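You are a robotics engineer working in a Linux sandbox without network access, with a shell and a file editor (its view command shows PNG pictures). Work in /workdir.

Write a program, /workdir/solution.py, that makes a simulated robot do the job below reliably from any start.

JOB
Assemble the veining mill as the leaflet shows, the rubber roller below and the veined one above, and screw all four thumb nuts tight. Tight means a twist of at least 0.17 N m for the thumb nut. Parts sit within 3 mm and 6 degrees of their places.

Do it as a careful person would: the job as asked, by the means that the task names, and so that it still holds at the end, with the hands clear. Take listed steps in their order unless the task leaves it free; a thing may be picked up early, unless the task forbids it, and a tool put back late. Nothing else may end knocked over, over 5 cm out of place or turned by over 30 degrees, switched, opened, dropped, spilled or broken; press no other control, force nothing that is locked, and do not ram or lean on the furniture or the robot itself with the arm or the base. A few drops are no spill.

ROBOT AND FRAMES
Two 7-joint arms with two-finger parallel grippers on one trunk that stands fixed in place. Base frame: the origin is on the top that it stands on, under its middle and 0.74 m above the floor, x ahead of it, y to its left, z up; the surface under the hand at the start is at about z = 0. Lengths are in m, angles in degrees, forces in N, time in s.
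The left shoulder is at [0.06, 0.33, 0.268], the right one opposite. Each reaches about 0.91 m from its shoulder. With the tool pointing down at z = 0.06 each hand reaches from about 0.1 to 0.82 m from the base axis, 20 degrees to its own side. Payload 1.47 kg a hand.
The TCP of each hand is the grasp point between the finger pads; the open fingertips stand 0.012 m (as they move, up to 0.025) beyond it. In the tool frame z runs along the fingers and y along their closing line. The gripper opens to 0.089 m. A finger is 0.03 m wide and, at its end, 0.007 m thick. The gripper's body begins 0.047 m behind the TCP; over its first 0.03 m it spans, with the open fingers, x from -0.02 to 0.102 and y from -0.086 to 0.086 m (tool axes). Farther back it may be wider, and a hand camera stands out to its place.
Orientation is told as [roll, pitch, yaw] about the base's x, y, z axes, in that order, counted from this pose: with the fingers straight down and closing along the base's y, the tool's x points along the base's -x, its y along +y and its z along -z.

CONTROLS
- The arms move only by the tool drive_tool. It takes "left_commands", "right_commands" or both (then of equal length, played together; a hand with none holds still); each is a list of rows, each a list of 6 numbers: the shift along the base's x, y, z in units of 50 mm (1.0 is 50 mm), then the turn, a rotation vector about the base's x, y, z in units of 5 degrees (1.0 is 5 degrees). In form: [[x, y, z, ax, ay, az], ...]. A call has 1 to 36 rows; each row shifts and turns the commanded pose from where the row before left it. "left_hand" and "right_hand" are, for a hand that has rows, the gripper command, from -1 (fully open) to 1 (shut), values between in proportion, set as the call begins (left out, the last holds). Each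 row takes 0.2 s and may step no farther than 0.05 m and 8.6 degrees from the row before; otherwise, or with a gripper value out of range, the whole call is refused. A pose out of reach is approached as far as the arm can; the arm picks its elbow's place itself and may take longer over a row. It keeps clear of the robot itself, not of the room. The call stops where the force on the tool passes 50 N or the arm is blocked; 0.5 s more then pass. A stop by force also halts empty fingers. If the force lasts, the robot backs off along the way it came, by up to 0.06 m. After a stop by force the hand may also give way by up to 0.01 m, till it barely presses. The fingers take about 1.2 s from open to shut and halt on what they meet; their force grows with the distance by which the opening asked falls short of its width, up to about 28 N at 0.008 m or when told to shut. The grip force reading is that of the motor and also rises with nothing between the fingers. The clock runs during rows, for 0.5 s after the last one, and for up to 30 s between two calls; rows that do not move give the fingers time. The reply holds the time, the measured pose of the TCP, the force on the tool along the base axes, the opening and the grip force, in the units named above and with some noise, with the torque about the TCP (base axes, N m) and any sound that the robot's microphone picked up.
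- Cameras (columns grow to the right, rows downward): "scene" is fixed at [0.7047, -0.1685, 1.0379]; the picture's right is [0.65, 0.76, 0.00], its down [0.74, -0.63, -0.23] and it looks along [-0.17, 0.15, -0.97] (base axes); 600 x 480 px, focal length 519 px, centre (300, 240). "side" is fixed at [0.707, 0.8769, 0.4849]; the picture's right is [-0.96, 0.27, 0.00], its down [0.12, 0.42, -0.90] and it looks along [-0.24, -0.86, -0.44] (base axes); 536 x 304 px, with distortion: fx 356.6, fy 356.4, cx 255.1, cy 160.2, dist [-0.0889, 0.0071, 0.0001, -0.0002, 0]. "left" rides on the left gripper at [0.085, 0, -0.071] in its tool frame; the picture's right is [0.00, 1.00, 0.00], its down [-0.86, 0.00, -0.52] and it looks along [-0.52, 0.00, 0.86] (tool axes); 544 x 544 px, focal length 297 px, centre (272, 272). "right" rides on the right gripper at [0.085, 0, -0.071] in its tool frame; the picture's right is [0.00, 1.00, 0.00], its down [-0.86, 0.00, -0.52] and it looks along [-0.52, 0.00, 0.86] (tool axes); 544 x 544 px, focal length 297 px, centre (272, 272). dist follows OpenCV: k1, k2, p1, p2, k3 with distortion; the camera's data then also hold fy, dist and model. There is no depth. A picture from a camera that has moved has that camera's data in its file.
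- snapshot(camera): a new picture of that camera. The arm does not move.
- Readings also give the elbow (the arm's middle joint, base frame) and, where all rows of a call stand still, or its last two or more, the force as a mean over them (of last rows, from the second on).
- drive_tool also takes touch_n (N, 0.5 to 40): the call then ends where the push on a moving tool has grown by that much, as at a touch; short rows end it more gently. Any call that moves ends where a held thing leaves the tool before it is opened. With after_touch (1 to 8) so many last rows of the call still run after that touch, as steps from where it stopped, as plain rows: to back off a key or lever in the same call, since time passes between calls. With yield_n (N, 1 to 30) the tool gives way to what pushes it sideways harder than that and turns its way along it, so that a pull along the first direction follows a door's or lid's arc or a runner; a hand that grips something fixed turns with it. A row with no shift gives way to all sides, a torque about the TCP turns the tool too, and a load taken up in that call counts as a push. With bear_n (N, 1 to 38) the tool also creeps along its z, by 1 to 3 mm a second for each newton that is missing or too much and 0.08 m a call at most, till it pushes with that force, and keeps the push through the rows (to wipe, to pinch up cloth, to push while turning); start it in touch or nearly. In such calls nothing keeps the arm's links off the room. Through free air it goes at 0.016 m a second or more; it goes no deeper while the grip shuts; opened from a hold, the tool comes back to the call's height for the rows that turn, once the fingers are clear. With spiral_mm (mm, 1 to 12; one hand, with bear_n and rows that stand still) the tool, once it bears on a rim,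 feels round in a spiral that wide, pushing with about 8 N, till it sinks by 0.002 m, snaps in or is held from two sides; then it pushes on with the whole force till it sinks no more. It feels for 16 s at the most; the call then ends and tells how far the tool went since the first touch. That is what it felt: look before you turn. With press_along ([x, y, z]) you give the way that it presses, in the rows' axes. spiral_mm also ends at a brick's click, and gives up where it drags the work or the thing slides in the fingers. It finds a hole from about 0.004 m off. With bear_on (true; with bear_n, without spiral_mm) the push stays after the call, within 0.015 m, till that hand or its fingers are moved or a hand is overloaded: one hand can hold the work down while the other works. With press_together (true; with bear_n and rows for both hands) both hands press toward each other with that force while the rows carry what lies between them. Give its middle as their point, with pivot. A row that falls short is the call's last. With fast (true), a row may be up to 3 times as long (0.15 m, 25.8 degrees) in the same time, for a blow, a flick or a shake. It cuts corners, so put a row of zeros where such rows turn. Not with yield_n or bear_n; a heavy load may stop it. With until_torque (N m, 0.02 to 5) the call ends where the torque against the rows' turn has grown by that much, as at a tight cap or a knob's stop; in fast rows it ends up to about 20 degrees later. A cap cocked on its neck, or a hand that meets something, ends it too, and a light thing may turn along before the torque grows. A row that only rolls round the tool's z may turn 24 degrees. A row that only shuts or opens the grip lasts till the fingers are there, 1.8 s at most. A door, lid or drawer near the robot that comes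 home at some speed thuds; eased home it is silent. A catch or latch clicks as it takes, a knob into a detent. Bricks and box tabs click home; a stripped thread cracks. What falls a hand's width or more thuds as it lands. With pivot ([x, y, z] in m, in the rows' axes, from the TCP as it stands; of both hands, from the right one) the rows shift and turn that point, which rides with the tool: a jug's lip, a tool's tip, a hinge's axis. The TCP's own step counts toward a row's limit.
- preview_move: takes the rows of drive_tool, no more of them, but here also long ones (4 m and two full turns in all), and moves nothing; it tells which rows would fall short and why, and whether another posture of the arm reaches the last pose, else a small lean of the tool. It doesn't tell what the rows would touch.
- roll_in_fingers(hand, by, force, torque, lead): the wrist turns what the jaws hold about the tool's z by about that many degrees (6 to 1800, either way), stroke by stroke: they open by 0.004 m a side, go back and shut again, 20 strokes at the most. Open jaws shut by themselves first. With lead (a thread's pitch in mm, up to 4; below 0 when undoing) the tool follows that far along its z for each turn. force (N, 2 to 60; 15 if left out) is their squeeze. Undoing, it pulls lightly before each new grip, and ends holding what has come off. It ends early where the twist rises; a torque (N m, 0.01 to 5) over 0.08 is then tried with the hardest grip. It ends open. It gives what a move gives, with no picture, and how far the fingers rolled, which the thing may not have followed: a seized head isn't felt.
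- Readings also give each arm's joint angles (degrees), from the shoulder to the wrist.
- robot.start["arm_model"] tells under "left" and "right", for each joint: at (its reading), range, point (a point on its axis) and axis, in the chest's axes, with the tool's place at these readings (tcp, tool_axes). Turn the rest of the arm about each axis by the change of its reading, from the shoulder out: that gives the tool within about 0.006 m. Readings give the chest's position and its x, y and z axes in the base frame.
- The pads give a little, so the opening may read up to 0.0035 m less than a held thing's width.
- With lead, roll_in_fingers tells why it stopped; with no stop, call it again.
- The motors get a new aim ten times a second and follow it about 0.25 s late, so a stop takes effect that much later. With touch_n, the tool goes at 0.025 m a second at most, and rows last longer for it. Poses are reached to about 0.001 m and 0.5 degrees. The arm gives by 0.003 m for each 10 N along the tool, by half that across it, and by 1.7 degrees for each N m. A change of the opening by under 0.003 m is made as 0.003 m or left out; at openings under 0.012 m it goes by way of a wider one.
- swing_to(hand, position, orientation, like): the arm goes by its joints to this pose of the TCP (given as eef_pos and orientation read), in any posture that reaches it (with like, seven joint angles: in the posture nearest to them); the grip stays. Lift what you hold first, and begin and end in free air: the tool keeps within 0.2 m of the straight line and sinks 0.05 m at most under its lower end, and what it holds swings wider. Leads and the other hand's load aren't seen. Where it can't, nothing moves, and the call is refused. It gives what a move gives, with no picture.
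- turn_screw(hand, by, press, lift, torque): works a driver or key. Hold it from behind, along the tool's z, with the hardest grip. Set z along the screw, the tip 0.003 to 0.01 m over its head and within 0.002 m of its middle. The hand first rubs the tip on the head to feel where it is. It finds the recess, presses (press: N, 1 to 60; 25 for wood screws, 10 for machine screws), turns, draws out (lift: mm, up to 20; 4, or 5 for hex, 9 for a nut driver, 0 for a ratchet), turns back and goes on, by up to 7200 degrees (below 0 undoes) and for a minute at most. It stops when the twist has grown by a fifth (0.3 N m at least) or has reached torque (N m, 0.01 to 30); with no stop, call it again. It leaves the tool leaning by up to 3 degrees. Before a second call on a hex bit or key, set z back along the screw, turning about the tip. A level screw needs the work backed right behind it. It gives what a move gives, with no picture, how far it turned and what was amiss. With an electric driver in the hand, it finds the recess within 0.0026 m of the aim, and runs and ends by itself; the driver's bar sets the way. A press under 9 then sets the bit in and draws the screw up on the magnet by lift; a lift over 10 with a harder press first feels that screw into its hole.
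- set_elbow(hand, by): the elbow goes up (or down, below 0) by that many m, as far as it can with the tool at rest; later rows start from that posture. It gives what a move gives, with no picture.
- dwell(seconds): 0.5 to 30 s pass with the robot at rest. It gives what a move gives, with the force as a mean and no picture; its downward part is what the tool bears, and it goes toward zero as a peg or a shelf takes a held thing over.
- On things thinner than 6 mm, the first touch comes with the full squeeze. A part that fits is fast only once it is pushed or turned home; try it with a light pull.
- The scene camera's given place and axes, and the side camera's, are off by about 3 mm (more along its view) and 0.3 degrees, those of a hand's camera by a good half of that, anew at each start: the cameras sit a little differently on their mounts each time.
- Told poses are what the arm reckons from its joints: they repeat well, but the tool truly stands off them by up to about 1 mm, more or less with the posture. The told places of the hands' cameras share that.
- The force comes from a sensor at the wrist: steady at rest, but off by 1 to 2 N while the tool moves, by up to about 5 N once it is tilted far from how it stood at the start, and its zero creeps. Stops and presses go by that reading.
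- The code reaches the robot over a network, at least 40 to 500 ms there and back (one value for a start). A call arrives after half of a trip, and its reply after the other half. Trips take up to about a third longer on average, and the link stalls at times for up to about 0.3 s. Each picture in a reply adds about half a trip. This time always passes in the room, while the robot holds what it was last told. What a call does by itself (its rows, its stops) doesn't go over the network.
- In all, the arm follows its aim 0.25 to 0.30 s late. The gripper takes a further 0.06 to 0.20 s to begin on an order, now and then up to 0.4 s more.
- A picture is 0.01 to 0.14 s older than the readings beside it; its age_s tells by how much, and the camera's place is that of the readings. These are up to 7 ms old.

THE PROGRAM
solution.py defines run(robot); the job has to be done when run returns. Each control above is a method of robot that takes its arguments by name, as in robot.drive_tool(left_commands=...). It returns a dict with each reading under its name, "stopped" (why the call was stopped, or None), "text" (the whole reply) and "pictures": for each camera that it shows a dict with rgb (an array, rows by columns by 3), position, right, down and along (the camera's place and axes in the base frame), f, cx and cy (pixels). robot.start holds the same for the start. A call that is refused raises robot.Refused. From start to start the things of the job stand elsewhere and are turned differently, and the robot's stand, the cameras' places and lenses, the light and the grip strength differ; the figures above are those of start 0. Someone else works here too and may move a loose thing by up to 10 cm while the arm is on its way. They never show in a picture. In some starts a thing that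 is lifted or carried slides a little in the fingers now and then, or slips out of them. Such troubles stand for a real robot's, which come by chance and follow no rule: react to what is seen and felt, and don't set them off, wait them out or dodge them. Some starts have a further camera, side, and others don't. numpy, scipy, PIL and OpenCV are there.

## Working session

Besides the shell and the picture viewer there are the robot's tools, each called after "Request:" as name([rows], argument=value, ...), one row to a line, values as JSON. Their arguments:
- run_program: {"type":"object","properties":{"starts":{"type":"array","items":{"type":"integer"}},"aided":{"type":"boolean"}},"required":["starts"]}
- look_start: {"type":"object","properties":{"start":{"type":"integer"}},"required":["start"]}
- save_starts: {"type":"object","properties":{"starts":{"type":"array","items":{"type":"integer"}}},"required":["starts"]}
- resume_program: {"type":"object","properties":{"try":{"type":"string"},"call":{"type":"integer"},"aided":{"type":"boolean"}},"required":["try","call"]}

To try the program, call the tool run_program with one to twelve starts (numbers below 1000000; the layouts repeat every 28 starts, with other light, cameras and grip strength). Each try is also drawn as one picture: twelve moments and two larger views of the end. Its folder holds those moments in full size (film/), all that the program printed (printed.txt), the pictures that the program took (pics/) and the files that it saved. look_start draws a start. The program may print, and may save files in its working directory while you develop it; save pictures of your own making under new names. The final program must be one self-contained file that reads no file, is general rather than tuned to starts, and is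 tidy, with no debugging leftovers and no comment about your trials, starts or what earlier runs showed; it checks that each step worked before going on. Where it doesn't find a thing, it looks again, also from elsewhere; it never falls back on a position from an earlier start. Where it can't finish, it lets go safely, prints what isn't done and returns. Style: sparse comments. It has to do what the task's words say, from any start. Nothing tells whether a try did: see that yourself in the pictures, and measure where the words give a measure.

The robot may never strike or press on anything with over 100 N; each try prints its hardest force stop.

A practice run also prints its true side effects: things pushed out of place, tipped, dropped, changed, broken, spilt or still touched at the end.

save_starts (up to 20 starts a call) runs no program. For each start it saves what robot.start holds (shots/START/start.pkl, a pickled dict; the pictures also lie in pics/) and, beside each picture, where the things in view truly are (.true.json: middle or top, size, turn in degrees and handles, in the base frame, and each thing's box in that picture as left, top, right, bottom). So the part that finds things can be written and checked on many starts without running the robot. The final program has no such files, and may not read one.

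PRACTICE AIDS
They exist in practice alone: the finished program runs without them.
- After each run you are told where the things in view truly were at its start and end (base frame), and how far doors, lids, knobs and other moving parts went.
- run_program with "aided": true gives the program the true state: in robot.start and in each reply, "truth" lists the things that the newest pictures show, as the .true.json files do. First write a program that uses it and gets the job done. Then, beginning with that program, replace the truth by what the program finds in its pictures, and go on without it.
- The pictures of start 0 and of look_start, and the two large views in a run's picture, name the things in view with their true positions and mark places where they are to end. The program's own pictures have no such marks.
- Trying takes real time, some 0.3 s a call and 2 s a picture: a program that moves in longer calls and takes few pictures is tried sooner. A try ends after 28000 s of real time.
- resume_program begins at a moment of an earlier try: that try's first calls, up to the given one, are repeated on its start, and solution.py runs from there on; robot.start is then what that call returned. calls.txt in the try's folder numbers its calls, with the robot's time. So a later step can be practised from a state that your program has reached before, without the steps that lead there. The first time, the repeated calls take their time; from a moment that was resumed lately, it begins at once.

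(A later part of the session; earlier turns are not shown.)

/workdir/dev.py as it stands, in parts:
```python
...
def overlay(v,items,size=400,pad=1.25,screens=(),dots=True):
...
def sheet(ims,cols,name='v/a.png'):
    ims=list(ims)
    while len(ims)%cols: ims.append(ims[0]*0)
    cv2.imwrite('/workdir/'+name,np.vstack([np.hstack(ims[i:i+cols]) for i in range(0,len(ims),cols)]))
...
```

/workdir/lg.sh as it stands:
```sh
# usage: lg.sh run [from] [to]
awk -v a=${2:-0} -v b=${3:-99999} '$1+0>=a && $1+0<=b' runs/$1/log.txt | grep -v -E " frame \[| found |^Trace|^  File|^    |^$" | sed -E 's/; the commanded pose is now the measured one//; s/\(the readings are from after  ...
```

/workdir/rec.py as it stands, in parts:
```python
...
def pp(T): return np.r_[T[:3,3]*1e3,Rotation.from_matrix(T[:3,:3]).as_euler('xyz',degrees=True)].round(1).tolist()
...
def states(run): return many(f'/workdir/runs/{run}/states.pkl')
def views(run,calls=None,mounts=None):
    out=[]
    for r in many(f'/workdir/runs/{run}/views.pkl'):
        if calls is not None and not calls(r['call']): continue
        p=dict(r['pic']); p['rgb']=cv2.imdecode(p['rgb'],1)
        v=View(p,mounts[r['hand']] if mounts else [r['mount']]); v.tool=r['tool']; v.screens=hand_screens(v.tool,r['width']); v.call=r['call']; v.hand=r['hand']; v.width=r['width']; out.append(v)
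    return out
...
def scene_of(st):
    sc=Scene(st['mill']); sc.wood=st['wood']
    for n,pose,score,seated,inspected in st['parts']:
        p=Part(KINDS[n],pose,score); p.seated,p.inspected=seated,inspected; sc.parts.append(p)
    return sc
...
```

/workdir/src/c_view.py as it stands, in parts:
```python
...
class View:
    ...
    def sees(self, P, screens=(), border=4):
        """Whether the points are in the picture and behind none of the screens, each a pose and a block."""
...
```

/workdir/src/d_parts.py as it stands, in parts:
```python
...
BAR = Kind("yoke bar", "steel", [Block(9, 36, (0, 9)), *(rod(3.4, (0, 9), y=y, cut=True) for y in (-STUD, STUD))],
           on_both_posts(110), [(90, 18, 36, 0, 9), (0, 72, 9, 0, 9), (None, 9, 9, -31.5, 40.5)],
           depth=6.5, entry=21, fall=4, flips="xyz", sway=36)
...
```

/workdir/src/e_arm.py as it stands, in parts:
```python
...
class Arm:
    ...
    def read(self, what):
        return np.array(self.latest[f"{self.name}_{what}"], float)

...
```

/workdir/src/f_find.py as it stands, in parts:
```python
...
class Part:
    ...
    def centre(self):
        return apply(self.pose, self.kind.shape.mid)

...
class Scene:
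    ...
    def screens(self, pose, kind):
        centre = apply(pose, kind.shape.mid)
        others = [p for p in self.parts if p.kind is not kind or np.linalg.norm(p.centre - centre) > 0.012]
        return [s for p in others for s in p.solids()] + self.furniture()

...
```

View /workdir/runs/047_start169/film.png

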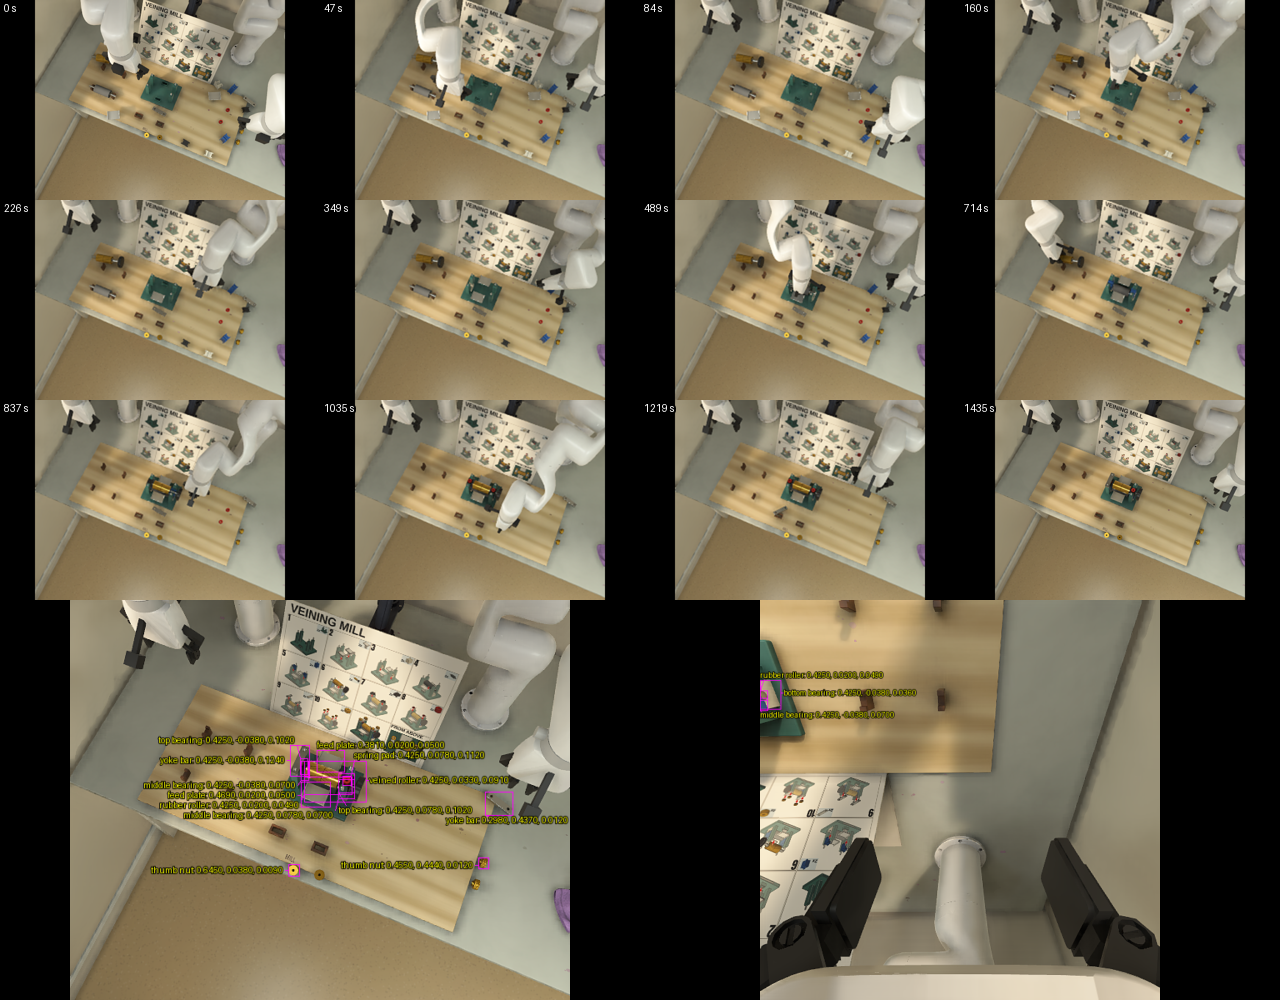

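```bash
cd /workdir && grep -E "(found|inspect) yoke" runs/047_start169/log.txt; grep -E "(found|inspect|plan) yoke" runs/029_start1/log.txt runs/042_start141/log.txt | cut -c1-200; cat > t.py <<'E'
exec(open('rec.py').read())
R='047_start169'; st=states(R)[-1]; sc=scene_of(st)
ghost=[p for p in sc.parts if p.kind is BAR and not p.seated][0]; print(pp(ghost.pose))
V=views(R,lambda c:610<c<=622); ims=[]
for v in V: ims.append(overlay(v,[(BAR.shape,ghost.pose)],pad=2.2,screens=sc.screens(ghost.pose,BAR)))
sc0=scene_of([s for s in states(R) if s['calls']<500][-1])
real=[p for p in sc0.parts if p.kind is BAR and p.centre[1]>0.4][0]; print(pp(real.pose),real.score,real.inspected)
V=views(R,lambda c:470<c<=497); print([v.call for v in V])
for v in [v for v in V if v.sees(real.centre[None])[0]][:3]: ims.append(overlay(v,[(BAR.shape,real.pose)],pad=2.2))
sheet(ims,3)
E
python t.py; W=175 sh lg.sh 047_start169 465 497 | cut -c1-150
```

```text
  81  128.1 found yoke bar [0.5171 0.0486 0.0135] 0 0.57 True 
  81  128.1 found yoke bar [ 0.2593 -0.1834  0.0328] 58 0.56 False 
 466  962.7 inspect yoke bar [ 0.2486 -0.1816  0.0096] 18 0.52 
 492 1015.2 inspect yoke bar [0.5258 0.1799 0.0137] 1 0.57 
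 514 1059.8 inspect yoke bar [0.5315 0.1459 0.0137] 3 0.6 
 549 1144.8 inspect yoke bar [0.6547 0.0855 0.0072] 85 0.18 
 600 1229.2 found yoke bar [ 0.5513 -0.0356  0.0231] 18 0.55 False 
 600 1229.2 found yoke bar [ 0.2473 -0.1823  0.0085] 19 0.44 False 
 610 1275.5 inspect yoke bar [ 0.5523 -0.0363  0.0241] 20 0.48 
 622 1302.3 inspect yoke bar [ 0.249  -0.1827  0.011 ] 23 0.68 
 657 1373.2 inspect yoke bar [ 0.2493 -0.1812  0.0067] 13 0.58 
 668 1397.5 inspect yoke bar [ 0.2489 -0.1831  0.0047] 16 0.45 
 678 1420.2 inspect yoke bar [ 0.249  -0.1823  0.0103] 16 0.56 
runs/029_start1/log.txt:  81   95.8 found yoke bar [0.5182 0.048  0.0135] 0 0.53 True 
runs/029_start1/log.txt:  81   95.8 found yoke bar [0.2984 0.4381 0.0121] 11 0.36 False 
runs/029_start1/log.txt: 451  774.9 plan yoke bar False ('left', 2.4, 0.088, [522.2, 47.4, 28.1, 180.0, -0.0, -7.6], [4.0, -0.0, 19.1, 180.0, 0.0, -0.0], [529.8, 179.4, 28.1, 180.0, 0.0, -7.6]) 
runs/029_start1/log.txt: 477  815.4 inspect yoke bar [0.5263 0.1796 0.0131] 1 0.55 
runs/029_start1/log.txt: 477  815.4 plan yoke bar True ('left', 0.3, 0.034, [526.3, 179.6, 36.5, 180.0, 0.0, -97.5], [-0.0, -0.0, 27.5, -180.0, 0.0, -90.0], [426.0, -38.1, 146.5, -180.0, -0.0, 0.0]) 
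runs/029_start1/log.txt: 507  865.8 inspect yoke bar [0.2981 0.4377 0.0122] 12 0.47 
runs/029_start1/log.txt: 507  865.8 plan yoke bar True ('left', 0.3, 0.034, [298.5, 442.3, 34.7, 178.4, 11.4, 77.2], [0.0, 0.0, 27.5, 180.0, 0.0, 90.0], [425.9, 77.9, 146.5, -180.0, -0.0, 0.0]) 
runs/029_start1/log.txt: 523  890.4 inspect yoke bar [0.2982 0.4379 0.012 ] 12 0.48 
runs/029_start1/log.txt: 523  890.4 plan yoke bar True ('left', 1.3, 0.034, [298.3, 442.5, 34.5, -177.5, -11.3, -103.0], [-0.0, -0.0, 27.5, -180.0, 0.0, -90.0], [425.9, 77.9, 146.5, -180.0, -0.0, 0.0]
runs/042_start141/log.txt:  81  140.4 found yoke bar [0.518  0.0483 0.0135] 0 0.63 True 
runs/042_start141/log.txt:  81  140.4 found yoke bar [0.2978 0.4374 0.0118] 12 0.43 False 
runs/042_start141/log.txt: 487 1064.2 inspect yoke bar [0.298  0.4375 0.0122] 12 0.57 
runs/042_start141/log.txt: 487 1064.2 plan yoke bar False ('left', 2.4, 0.088, [521.9, 47.7, 28.1, 180.0, -0.0, -7.7], [4.0, -0.0, 19.1, 180.0, 0.0, -0.0], [528.9, 179.7, 28.1, 180.0, 0.0, -7.7]) 
runs/042_start141/log.txt: 513 1119.3 inspect yoke bar [0.5248 0.1807 0.0134] 0 0.65 
runs/042_start141/log.txt: 513 1119.3 plan yoke bar True ('left', 0.1, 0.034, [524.8, 180.7, 36.5, 180.0, 0.0, 82.3], [-0.0, -0.0, 27.5, -180.0, 0.0, -90.0], [425.1, -37.8, 146.5, -180.0, -0.0, 0.0]) 
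runs/042_start141/log.txt: 535 1167.4 plan yoke bar True ('left', 0.2, 0.034, [299.0, 442.1, 34.6, 179.7, 11.9, 77.2], [0.0, 0.0, 27.5, 180.0, 0.0, 90.0], [425.0, 78.2, 146.5, -180.0, -0.0, 0.0]) 
[247.6, -181.7, 6.9, 19.1, -13.0, 88.8]
 466 962.7 inspect yoke bar [ 0.2486 -0.1816 0.0096] 18 0.52 
 466 962.7 plan yoke bar False ('left',2.4,0.088,[521.1,48.1,28.1,180,-0,-7.5],[4,-0,19.1,180,0,-0],[529,179.6,28.1,180,0,-7.5]) 
 471 976.9 hover [ 0.0012 -0.0006 -0. ] 0.2 0.4 <o043>
 473 983.7 gripped 0.072 27.6 [0.1,0.2,-0.2,0.1,0,-0.1] [-0.1 0.3 -0.3] 
 473 983.7 legs [[529,179.6,102.1,180,0,-7.5]] 
 478 990.6 in hand [-0,-0,0] [-0.01 0.18 -0.08] 0.36 <o044>
 479 994.8 stand True [0.8,-0,0,0.1,-0,-0.2] [0.1 0.2 0. ] 
 492 1015.2 inspect yoke bar [0.5258 0.1799 0.0137] 1 0.57 
 492 1015.2 plan yoke bar True ('left',0.3,0.034,[525.8,179.9,36.5,-180,0,-97.6],[-0,-0,27.5,-180,0,-90],[425.1,-37.9,146.5,-180,-0,0]) 
 497 1030.2 hover [-0. 0.0003 0. ] 0.1 0.67 <o045>Traceback (most recent call last):
  File "/workdir/t.py", line 7, in <module>
    real=[p for p in sc0.parts if p.kind is BAR and p.centre[1]>0.4][0]; print(pp(real.pose),real.score,real.inspected)
         ~~~~~~~~~~~~~~~~~~~~~~~~~~~~~~~~~~~~~~~~~~~~~~~~~~~~~~~~~~~^^^
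IndexError: list index out of range
```

View /workdir/v/a.png

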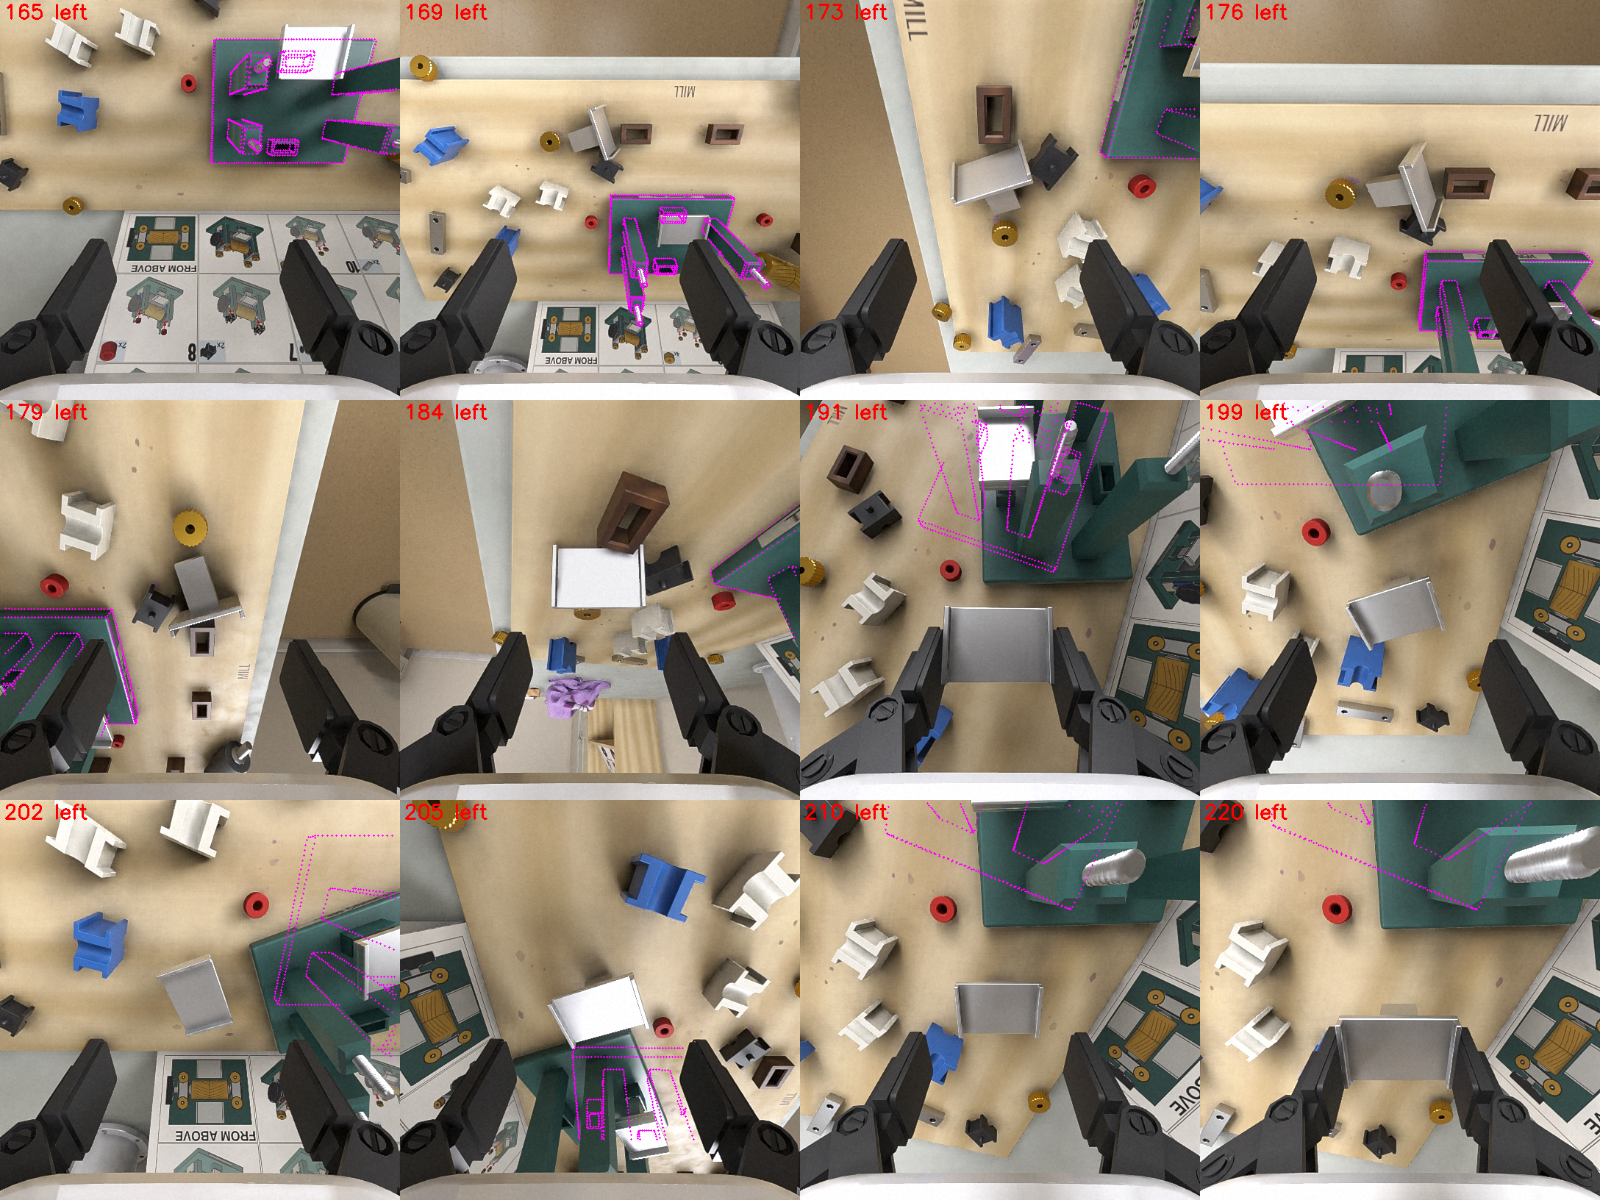

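```bash
cd /workdir; wc -l src/*.py; cat src/h_job.py
```

```text
   88 src/a_geom.py
  126 src/b_shape.py
  149 src/c_view.py
  103 src/d_parts.py
  214 src/e_arm.py
  299 src/f_find.py
  338 src/g_plan.py
  505 src/h_job.py
 1822 total


# ---------------------------------------------------------------- the job

class Trouble(Exception):
    """A step did not work out; the part is looked for again and the step repeated."""


class Impasse(Trouble):
    """A trouble that trying again is unlikely to mend."""


def camera_over(place, yaw=180, lean=8):
    T = tool_pose(np.zeros(3), yaw, lean)
    return shift(place - (T @ CAMERA)[:3, 3]) @ T


class Job:
    def __init__(self, robot):
        self.robot, self.latest = robot, dict(robot.start)
        self.left, self.right = self.arms = [Arm(robot, name, self.latest) for name in ("left", "right")]
        self.scene = self.load = None
        self.parked, self.failed, self.moved = set(), [], collections.Counter()
        self.surveys = self.slack_nuts = 0

    # ------------------------------------------------ getting about

    def nearer(self, place):
        return self.arms if place[1] > -0.04 else self.arms[::-1]

    def rise(self, arm, height, **options):
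        if arm.aim[2, 3] < height - 0.005:
            top = arm.above(arm.aim, height)
            way = [lift(arm.aim, min(HOVER, height - arm.aim[2, 3])), lift(arm.aim, height - arm.aim[2, 3]) if top is None else top]
            return arm.go(*way, **options)
        return None

    def swing(self, arm, pose):
        if pose is None:
            raise Trouble("a pose is out of reach")
        self.rise(arm, TRAVEL)
        arm.straighten()
        return arm.swing(pose)

    def park(self, arm):
        if arm not in self.parked:
            if self.swing(arm, tool_pose([0.37, arm.shoulder[1] * (1.2 if arm is self.left else 1), 0.32], 180)):
                raise Impasse("an arm could not get out of the way")
            self.parked.add(arm)

    def pace(self, pose):
        """A hand that leans comes down slowly and stops at a touch."""
        return {"pace": 0.005, "touch_n": 10} if angle(pose[:3, 2], -Z) > 25 else {}

    def reach(self, arm, pose, width=None):
        """Takes the empty hand to a pose by way of free air."""
        self.park(self.arms[arm is self.left])
        self.parked.discard(arm)
        stopped = self.swing(arm, arm.above(pose, TRAVEL))
        if not stopped and (pose[2, 3] < TRAVEL or width is not None):
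            stopped = arm.go(pose, width=width, **self.pace(pose))
        if stopped or apart(arm.pose, pose)[0] > 0.008:
            log("reach", stopped, pp(arm.pose), pp(pose))
            raise Trouble("the arm did not get there")

    def carry(self, plan, pose):
        arm, legs = plan.arm, self.planner(self.load[0]).route(plan, pose)
        if legs[-1][1] is None:
            raise Trouble("a pose is out of reach")
        log("legs", [pp(T) for _, T in legs])
        moves = [lambda T: arm.bend(T, arm.posture(T), GENTLE)] * (len(legs) - 1) + [arm.swing]
        if (any(self.rise(arm, height, pace=(0.01, GENTLE)) or move(end) for (height, end), move in zip(legs, moves))
                or apart(arm.aim, pose)[0] > 0.0005 and arm.go(pose, **self.pace(pose))):
            log("carry", self.latest["stopped"], pp(arm.pose), arm.width)
            raise Trouble("the arm was stopped on its way")

    def view_from(self, arm, pose):
        self.reach(arm, pose)
        return arm.look()

    # ------------------------------------------------ looking

    def locate_mill(self):
        for arm in self.arms[::-1]:
            self.park(arm)
        mill = find_mill([View(self.left.call("snapshot", camera="scene")["pictures"]["scene"], [np.eye(4)])])
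        for y in (0.0, 0.2, -0.2):
            if mill is None:
                mill = find_mill([self.view_from(self.nearer([0, y])[0], camera_over(np.array([0.55, y, 0.4])))])
        if mill is None:
            raise Trouble("the mill's frame is not to be seen")
        self.scene = Scene(mill)
        self.left.mill = self.right.mill = mill

    def survey(self):
        """Pictures of the whole board from both hands, each time from other places; the first set also measures the cameras."""
        views, mill, aside = [], self.scene.mill, (0, 0.04, -0.04)[self.surveys % 3]
        for arm, xs in ((self.right, (-0.35, -0.22, -0.08)), (self.left, (0.38, 0.22, 0.06))):
            places = [(x + aside, y, 0.29) for k, x in enumerate(xs) for y in (0, -0.18)[::(-1) ** k]]
            poses = [camera_over(apply(mill, np.array(place))) for place in places]
            own = [self.view_from(arm, pose) for pose in poses if arm.posture(pose) is not None]
            if not self.surveys:
                own += [self.view_from(arm, tool_pose(apply(mill, 0.19 * Z), yaw)) for yaw in (90, 180, 270)]
                arm.mill, score = fit(FRAME, mill, own, (14, 10, 6, 4, 2, 2), LEVEL, mount_slack=(0.003, 0.005))
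                log("calib", arm.name, pp(arm.mill), pp(arm.mount[0]), score)
                if score < FAIR:
                    raise Trouble("the frame does not look as the leaflet shows it")
                self.scene.mill = arm.mill
            views += own
        self.surveys += 1
        return views

    def take_stock(self):
        """Finds all loose parts anew, with a close look at the doubtful ones and wherever a missing one may be."""
        views = self.survey()
        self.scene.parts = [p for p in self.scene.parts if p.seated or p.inspected and self.scene.on_frame(p.centre)]
        for kind in SEARCH_ORDER:
            for part in self.scene.find(kind, views, self.missing(kind)):
                part.inspected = part.score > SURE and (self.scene.level(part) or kind.spin is X)
                log("found", kind.name, part.centre.round(4), round(part.tilt), round(part.score, 2), part.inspected)
        for part in [p for p in self.scene.parts if p.score < DOUBTFUL and not p.seated]:
            self.verify(part)
        for kind in filter(self.missing, SEARCH_ORDER):
            for place in self.scene.perches(kind, views)[:3] + self.scene.candidates(kind, views)[:5]:
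                if self.missing(kind):
                    self.inspect(kind, place, self.circle(place))

    def missing(self, kind):
        return len(kind.seats) - sum(p.kind is kind for p in self.scene.parts)

    def circle(self, place):
        """Pictures of a place from three sides."""
        views, obstacles = [], Obstacles(self.scene.solids())
        arm = self.nearer(place)[0]
        for yaw in (90, 180, 270):
            poses = (arm.above(tool_pose(place, yaw), z) for z in np.arange(0.11, 0.24, 0.02))
            pose = next((T for T in poses if T is not None and obstacles.hand_gap(T, OPEN, 0.03) > 0.025), None)
            if pose is None:
                continue
            if views and all(obstacles.hand_gap(between(arm.aim, pose, k / 6), OPEN, 0.03) > 0.02 for k in range(6)):
                arm.swing(pose)
            else:
                self.reach(arm, pose, OPEN)
            views.append(arm.look())
        return views

    def inspect(self, kind, place, views):
        """Searches close views of a place for a part there or near it; returns it, or None."""
        part = self.scene.search(kind, place, views)
        if part.score < SURE:
            part = next(iter(self.scene.find(kind, views, 1)), None)
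            if part is None:
                return None
            self.scene.parts.remove(part)
            if np.linalg.norm(part.centre - place) > 0.03:
                part = self.scene.search(kind, part.centre, self.circle(part.centre))
        log("inspect", kind.name, part.centre.round(4), round(part.tilt), round(part.score, 2))
        if part.score < FAIR or any(np.linalg.norm(p.centre - part.centre) < 0.012 for p in self.scene.parts):
            return None
        self.scene.level(part)
        part.inspected = True
        self.scene.parts.append(part)
        return part

    def verify(self, part):
        """The part with its pose known well, or None if it is not there."""
        if part.inspected:
            return part
        views = self.circle(part.centre)
        self.scene.parts.remove(part)
        return self.inspect(part.kind, part.centre, views)

    def loose(self, kind):
        """The loose parts of a kind with their poses known well; if one is missing, it searches everywhere again."""
        def verified():
            return list(filter(None, map(self.verify, [p for p in self.scene.parts if p.kind is kind and not p.seated])))

        parts = verified()
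        if not self.missing(kind):
            return parts
        self.take_stock()
        return verified()

    # ------------------------------------------------ handling

    def holds(self, plan):
        return -0.004 < plan.arm.width - plan.width < 0.0025

    def pick(self, part, plan):
        """Takes the part up, unless a closer look calls for another grip; returns its pose in the tool's axes."""
        arm, up, part.inspected = plan.arm, way_out(plan.tool), False
        self.reach(arm, shift(up * HOVER) @ plan.tool, plan.opening)
        view = arm.look()
        seen = self.scene.settle(part.kind, part.pose, [view], (8, 5, 3, 2), LEVEL)
        change = shift(seen.centre - part.centre) if part.kind.spin is Z and part.tilt < 5 else seen.pose @ inv(part.pose)
        log("hover", (seen.centre - part.centre).round(4), round(apart(change, np.eye(4))[1], 1), round(seen.score, 2), view=view, items=[seen])
        if seen.score < min(FAIR, 0.6 * part.score):
            raise Trouble("the part is not where it was")
        part.pose, tool = change @ part.pose, change @ plan.tool
        if self.planner(part).others.hand_gap(tool, plan.opening) < 0.0004:
            part.inspected = True
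            return None
        stopped = arm.go(shift(up * 0.025) @ tool, tool, pace=(0.005, 0.003), touch_n=7)
        if apart(arm.pose, tool)[0] > (0.002 if stopped else 0.004):
            log("touch", pp(inv(tool) @ arm.pose), arm.read("ft_force"))
            arm.go(shift(up * HOVER) @ tool)
            raise Trouble("the fingers met something")
        arm.grip(0)
        log("gripped", arm.width, arm.read("grasp_force"), pp(inv(tool) @ arm.pose), arm.read("ft_force"))
        if not self.holds(plan):
            arm.grip(plan.opening)
            arm.go(shift(up * HOVER) @ tool)
            raise Trouble("the fingers missed the part")
        self.load = part, plan, tool
        return shift((inv(arm.pose) @ tool)[:3, 3] * (1, 0, 1)) @ plan.held

    def check_hold(self, part, plan, held):
        """Looks whether the part has slid down or turned between the pads; returns its pose in the tool's axes, and the view."""
        if not self.holds(plan):
            raise Trouble("the part slipped out")
        view = plan.arm.look()
        view.screens = hand_screens(view.tool, plan.width + 0.004)
        kind, across, down = part.kind, view.tool[:3, 1], -way_out(view.tool)
        axes, part.pose = np.array([np.cross(across, down), across, down]).T, view.tool @ held
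        pads, tries = apply(view.tool, (tip_reach(plan.width) - 0.005) * Z), []
        for drop, (degrees, play) in itertools.product((0, 0.003, 0.006), [(0, 0.0002)] + [(a, 0.1) for a in (0, -5, 5, -12, 12)]):
            pose = shift(down * drop) @ about(pads, turn(across, degrees)) @ part.pose
            seen = self.scene.settle(kind, pose, [view], (6, 4, 2, 2), ((0.00003, 0.001, 0.003), (0.002, play, 0.002)), axes)
            slid, turned = abs((seen.centre - part.centre) @ down), apart(seen.pose, part.pose)[1]
            if play < 0.01 or turned > 3.5 or kind.spin is X:
                tries.append((seen.score - 12 * slid - 0.004 * turned - 0.08 * (play > 0.01 and kind.spin is not X), seen))
        seen = max(tries, key=lambda t: t[0])[1]
        moved, sight = (seen.centre - part.centre) @ axes, (seen.centre - view.eye) @ axes
        log("in hand", pp(inv(view.tool) @ seen.pose @ inv(held))[3:], (moved * 1e3).round(2), round(seen.score, 2), view=view, items=[seen])
        if seen.score > FAIR:
            # One picture cannot tell a slight slide from a slight offset across it.
            part.pose = seen.pose if moved[2] > 0.0018 else shift(
                axes @ (-0.5 * np.clip(sight[0] / sight[2], -1, 1) * moved[2], 0, -moved[2])) @ seen.pose
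        return inv(view.tool) @ part.pose, view

    def frame_in(self, arm, view):
        """The frame's pose as this view shows it."""
        screens = [s for p in self.scene.parts for s in p.solids()]
        mill, score = fit(FRAME, arm.mill, [view], (5, 3, 2), ((0.002, 0.002, 0.0003), (0.0005, 0.0005, 0.005)), screens)
        log("frame", pp(inv(arm.mill) @ mill), round(score, 2))
        return mill if score > FAIR else arm.mill

    def let_go(self, arm):
        self.load = None
        arm.grip(arm.width + 2 * SLACK + 0.001)
        arm.go(lift(arm.aim, 0.05))

    def stand(self, part, plan, held, goal):
        """Sets the held part down with the tool near this pose."""
        arm = plan.arm
        self.carry(plan, lift(goal, 0.03))
        held, _ = self.check_hold(part, plan, held)
        tool = goal @ plan.held @ inv(held)
        if apart(tool, goal)[1] > 10:
            tool = goal
        arm.go(lift(tool, 0.006), lift(tool, -0.003), pace=(0.005, 0.0015), touch_n=4)
        log("stand", bool(self.latest["stopped"]), pp(inv(tool) @ arm.pose), arm.read("ft_force"))
        part.pose = arm.pose @ held
        self.let_go(arm)

    def put_back(self):
        """Frees the hand after a trouble: what it still holds goes back to where it came from."""
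        if self.load:
            part, plan, tool = self.load
            with contextlib.suppress(Trouble, self.robot.Refused):
                if self.holds(plan):
                    self.stand(part, plan, plan.held, tool)
            if self.load:
                part.pose = self.scene.rest(part.kind, np.eye(4), plan.arm.pose[:3, 3])
                self.let_go(plan.arm)

    def shove(self, part):
        """Slides a part that no grip fits to where it has more room; says whether there was a way to."""
        stroke = self.planner(part).shove()
        log("shove", stroke and (stroke[0].name, pp(stroke[1]), stroke[2].round(3)))
        part.inspected = stroke is None and self.scene.on_frame(part.centre)
        if stroke is None:
            return False
        arm, tool, by = stroke
        self.failed.append(tool)
        self.reach(arm, tool @ shift(0, 0, -HOVER), 0)
        if not arm.go(tool, pace=0.004, touch_n=7):
            arm.go(shift(by) @ tool, pace=0.005, touch_n=12)
            part.pose = shift((arm.pose - tool)[:3, 3] - 0.003 * unit(by)) @ part.pose
        log("shoved", pp(inv(tool) @ arm.pose), arm.read("ft_force"))
        back = shift(-0.002 * unit(by)) @ arm.aim
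        arm.go(back, back @ shift(0, 0, -HOVER), pace=0.01)
        return True

    def feed(self, plan, tool, entry, stop):
        """Lowers the held part along its guides till it is at this height over its seat, feeling for the way in."""
        arm = plan.arm

        def height():
            return arm.pose[2, 3] - tool[2, 3]

        arm.go(lift(tool, entry + 0.004), pace=0.005, still=1)
        log("lag", ((arm.pose - tool)[:2, 3] * 1e3).round(1))
        for tried, aside in enumerate(FEELING + np.r_[np.clip((tool - arm.pose)[:2, 3], -0.001, 0.001), 0]):
            line = shift(aside) @ tool
            arm.go(lift(line, min(height() + 0.003, entry + 0.004)), pace=0.005)
            for _ in range(6):
                before, end = height(), stop if stop > 0.002 and plan.goal[2, 3] > tool[2, 3] + 0.002 else stop - 0.002
                legs = [(h, step) for h, step in ((entry - 0.006, 0.0015), (stop + 0.004, 0.004), (end, 0.0015)) if end <= h < before]
                arm.go(*(lift(line, h) for h, _ in legs), pace=[step for _, step in legs], touch_n=7)
                log("down", bool(self.latest["stopped"]), "height", round(height() * 1e3, 1), "stop", round(stop * 1e3, 1), ((arm.pose - line)[:2, 3] * 1e3).round(1), ((arm.pose - tool)[:2, 3] * 1e3).round(1), arm.read("ft_force"))
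                if not self.holds(plan):
                    raise Trouble("the part slipped out")
                if height() < stop + 0.0025 or tried > 2 and height() < min(stop + 0.005, entry - 0.006):
                    return
                if before - height() < 0.001:
                    break
                line = shift(*np.clip((arm.pose - line)[:2, 3], -0.001, 0.001), 0) @ line
                arm.go(lift(line, height() + 0.0005))
        raise Trouble("the part does not go in")

    def insert(self, part, plan, held, seat):
        arm, kind = plan.arm, part.kind
        target = plan.goal @ plan.held
        fall = target[2, 3] - (self.scene.mill @ seat)[2, 3]
        place = inv(self.scene.mill) @ lift(target, -fall)
        self.carry(plan, lift(plan.goal, kind.entry + 0.012 - fall))
        held, view = self.check_hold(part, plan, held)
        tool = self.frame_in(arm, view) @ place @ inv(held)
        if apart(tool, lift(plan.goal, -fall))[1] > 12:
            raise Trouble("the part has turned in the fingers")
        self.feed(plan, tool, kind.entry, THREAD if kind is NUT else fall)
        if kind is NUT:
            off = self.fasten(arm, part, place, tool @ held)
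        else:
            self.let_go(arm)
            off = self.check_seat(arm, part, place)
        if np.linalg.norm(off) > NEAR:
            part.inspected = True
            raise Trouble("the part is not in its place")
        part.seated = True

    def check_seat(self, arm, part, place):
        """Looks whether the part sits in its place; returns how far from there it shows."""
        kind, view, part.pose = part.kind, arm.look(), self.scene.mill @ place
        home = Part(kind, self.frame_in(arm, view) @ place)

        def at(height, views):
            part.pose = lift(home.pose, height)
            return self.scene.settle(kind, part.pose, views, (8, 5, 3, 2), ((0.0007, 0.0007, 0.005), 0.02))

        def in_place(seen):
            return np.linalg.norm(seen.centre - home.centre) < NEAR

        seen = at(0, [view])
        log("seated", pp(inv(home.pose) @ seen.pose), round(seen.score, 2), view=view, items=[seen])
        if seen.score < FAIR or not in_place(seen):
            views = self.circle(home.centre)
            tries = [at(height, views) for height in np.arange(0, kind.entry + 0.01, 0.005)]
            seen = max(tries, key=lambda p: p.score + 0.1 * in_place(p))
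            log("seated again", pp(inv(home.pose) @ seen.pose), [round(float(p.score), 2) for p in tries], view=views[0], items=[seen])
            if seen.score < FAIR:
                strays = self.scene.find(kind, views, 1)
                self.scene.parts = [p for p in self.scene.parts if p not in strays]
                seen = max(strays + [seen], key=lambda p: p.score)
        if seen.score < SURE or in_place(seen):
            part.pose = self.scene.mill @ place
            return np.zeros(3)
        part.pose = seen.pose
        return seen.centre - home.centre

    def fasten(self, arm, part, place, nut):
        """Screws a nut down till it has taken the torque and is seen on its bar; returns how far beside its stud it is."""
        self.load, gap = None, THREAD
        arm.grip(NUT_OPEN)
        for again in range(3):
            if again:
                self.reach(arm, tool_pose(apply(nut, (NUT_GRIP + 0.05) * Z), 180), NUT_OPEN)
            tight = self.screw(arm, nut, gap)
            arm.grip(NUT_OPEN)
            arm.go(lift(arm.aim, 0.05))
            off = self.check_seat(arm, part, place)
            if np.linalg.norm(off[:2]) > NEAR or tight and off[2] < NEAR:
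                return off
            gap = np.clip(off[2], 0, THREAD)
        self.slack_nuts += 1
        return np.zeros(3)

    def screw(self, arm, nut, gap):
        """Runs a nut down to this pose, half a turn at a time, and tightens it; says whether it took the torque."""
        def stroke(height, degrees, **options):
            arm.go(tool_pose(apply(nut, (NUT_GRIP + max(0, height)) * Z), heading(-arm.aim[:3, 0])))
            stopped = arm.roll(degrees, **options)
            log("stroke", round(height * 1e3, 1), options, stopped[:30], self.latest["fingers rolled"], ((arm.pose - nut)[:3, 3] * 1e3).round(1), arm.read("joint angles")[[0, 6]])
            return stopped

        strokes = (stroke(height, 180, lead=PITCH / MM, torque=SNUG) for height in np.arange(gap, -THREAD, -PITCH / 2))
        if "twist" not in next(filter(None, strokes), ""):
            return False
        for _ in range(4):
            stroke(0, 70, torque=TIGHTEN)
            if "twist" in stroke(0, 70, torque=PROOF):
                return True
        return False

    # ------------------------------------------------ the steps

    def planner(self, part, shun=None):
        return Planner(self.scene, self.nearer(part.centre), part, self.failed, shun)

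    def detours(self, part):
        """What to move, and how to put it down, so that a part gets easier to take; the least tried first."""
        near = [(p, UPRIGHT) for p in self.scene.parts if p is not part and not p.seated
                and np.linalg.norm(p.centre - part.centre) < p.kind.shape.reach + part.kind.shape.reach + 0.025]
        moves = [(part, ON_A_SIDE)] + near if part.tilt > 30 else near + [(part, ON_A_SIDE)]
        return sorted(moves, key=lambda move: self.moved[move[0].kind, id(move[1])]) + [(part, UPSIDE_DOWN)]

    def choose(self, parts, seat):
        """A part and a plan that seats it, or else one that brings that nearer, and whether it is the first; or None."""
        for part in parts:
            direct = self.planner(part).into(seat)
            awkward = direct is None or angle(direct.tool[:3, 2], -Z) > 40
            plan = awkward and self.planner(part).aside(UPRIGHT) or direct
            log("plan", part.kind.name, bool(direct), plan and (plan.arm.name, round(float(plan.cost), 1), round(float(plan.opening), 3), pp(plan.tool), pp(inv(plan.held)), pp(plan.goal)))
            if plan:
                return part, plan, plan is direct
        for part in parts:
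            for other, rests in self.detours(part):
                other = self.verify(other)
                plan = other and self.planner(other, None if other is part else part).aside(rests)
                log("detour", other and other.kind.name, len(rests), plan and (plan.arm.name, round(float(plan.cost), 1), pp(plan.tool), pp(inv(plan.held)), pp(plan.goal)))
                if plan:
                    self.moved[other.kind, id(rests)] += 1
                    return other, plan, False
        return None

    def attempt(self, kind, seat):
        """One move toward filling a seat; says whether that has filled it."""
        parts = self.loose(kind)
        parts = [p for p in parts if self.scene.on_frame(p.centre)] or parts
        choice = self.choose(parts, seat)
        if choice is None:
            if not any(map(self.shove, parts)):
                raise Impasse("there is no room to take it" if parts else "it is not to be seen")
            return False
        part, plan, direct = choice
        try:
            held = self.pick(part, plan)
            if held is not None and direct:
                self.insert(part, plan, held, seat)
            elif held is not None:
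                self.stand(part, plan, held, plan.goal)
        except (Trouble, self.robot.Refused):
            self.failed.append(plan.tool)
            raise
        return part.seated

    def install(self, kind, seat):
        reason, patience = "it could not be gripped", 20
        self.failed, self.moved = [], collections.Counter()
        while patience > 0:
            patience -= 1
            try:
                if self.attempt(kind, seat):
                    return
            except (Trouble, self.robot.Refused) as trouble:
                log("trouble", trouble)
                reason, patience = trouble, patience - 4 * isinstance(trouble, Impasse)
                self.put_back()
        raise Trouble(f"a {kind.name} could not be fitted: {reason}")

    def assemble(self):
        self.locate_mill()
        self.take_stock()
        for kind in LEAFLET_ORDER:
            for seat in kind.seats:
                self.install(kind, seat)

    def withdraw(self):
        self.put_back()
        for arm in sorted(self.arms, key=lambda a: a.aim[2, 3]):
            self.park(arm)

    def undone(self):
        seated = [p.kind for p in self.scene.parts if p.seated] if self.scene else []
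        open_steps = [f"{len(k.seats) - seated.count(k)} x {k.name} not fitted" for k in LEAFLET_ORDER if seated.count(k) < len(k.seats)]
        return open_steps + [f"{self.slack_nuts} x thumb nut not proved tight"] * bool(self.slack_nuts)


SEARCH_ORDER = [VEINED, RUBBER, FEED, MIDDLE, PAD, TOP, NUT, BOTTOM, BAR]
GENTLE = 0.02  # m a row; a part that slips out at this pace is not thrown
SURE, DOUBTFUL, NEAR = 0.38, 0.35, 0.003
THREAD, PITCH, NUT_GRIP, NUT_OPEN = 0.006, 0.001, 0.030, 0.035
SNUG, TIGHTEN, PROOF = 0.12, 0.3, 0.21
FEELING = np.array([np.zeros(3)] + [r * turn(Z, a)[:3, 0] for r in (0.0012, 0.0024) for a in (0, 180, 90, 270, 45, 225, 135, 315)])


def run(robot):
    job = Job(robot)
    for stage in (job.assemble, job.withdraw):
        try:
            stage()
        except Exception as error:
            print("Stopped:", error)
    print("Not done: " + "; ".join(job.undone()) if job.undone() else "The mill is assembled and its four thumb nuts are tight.")
```

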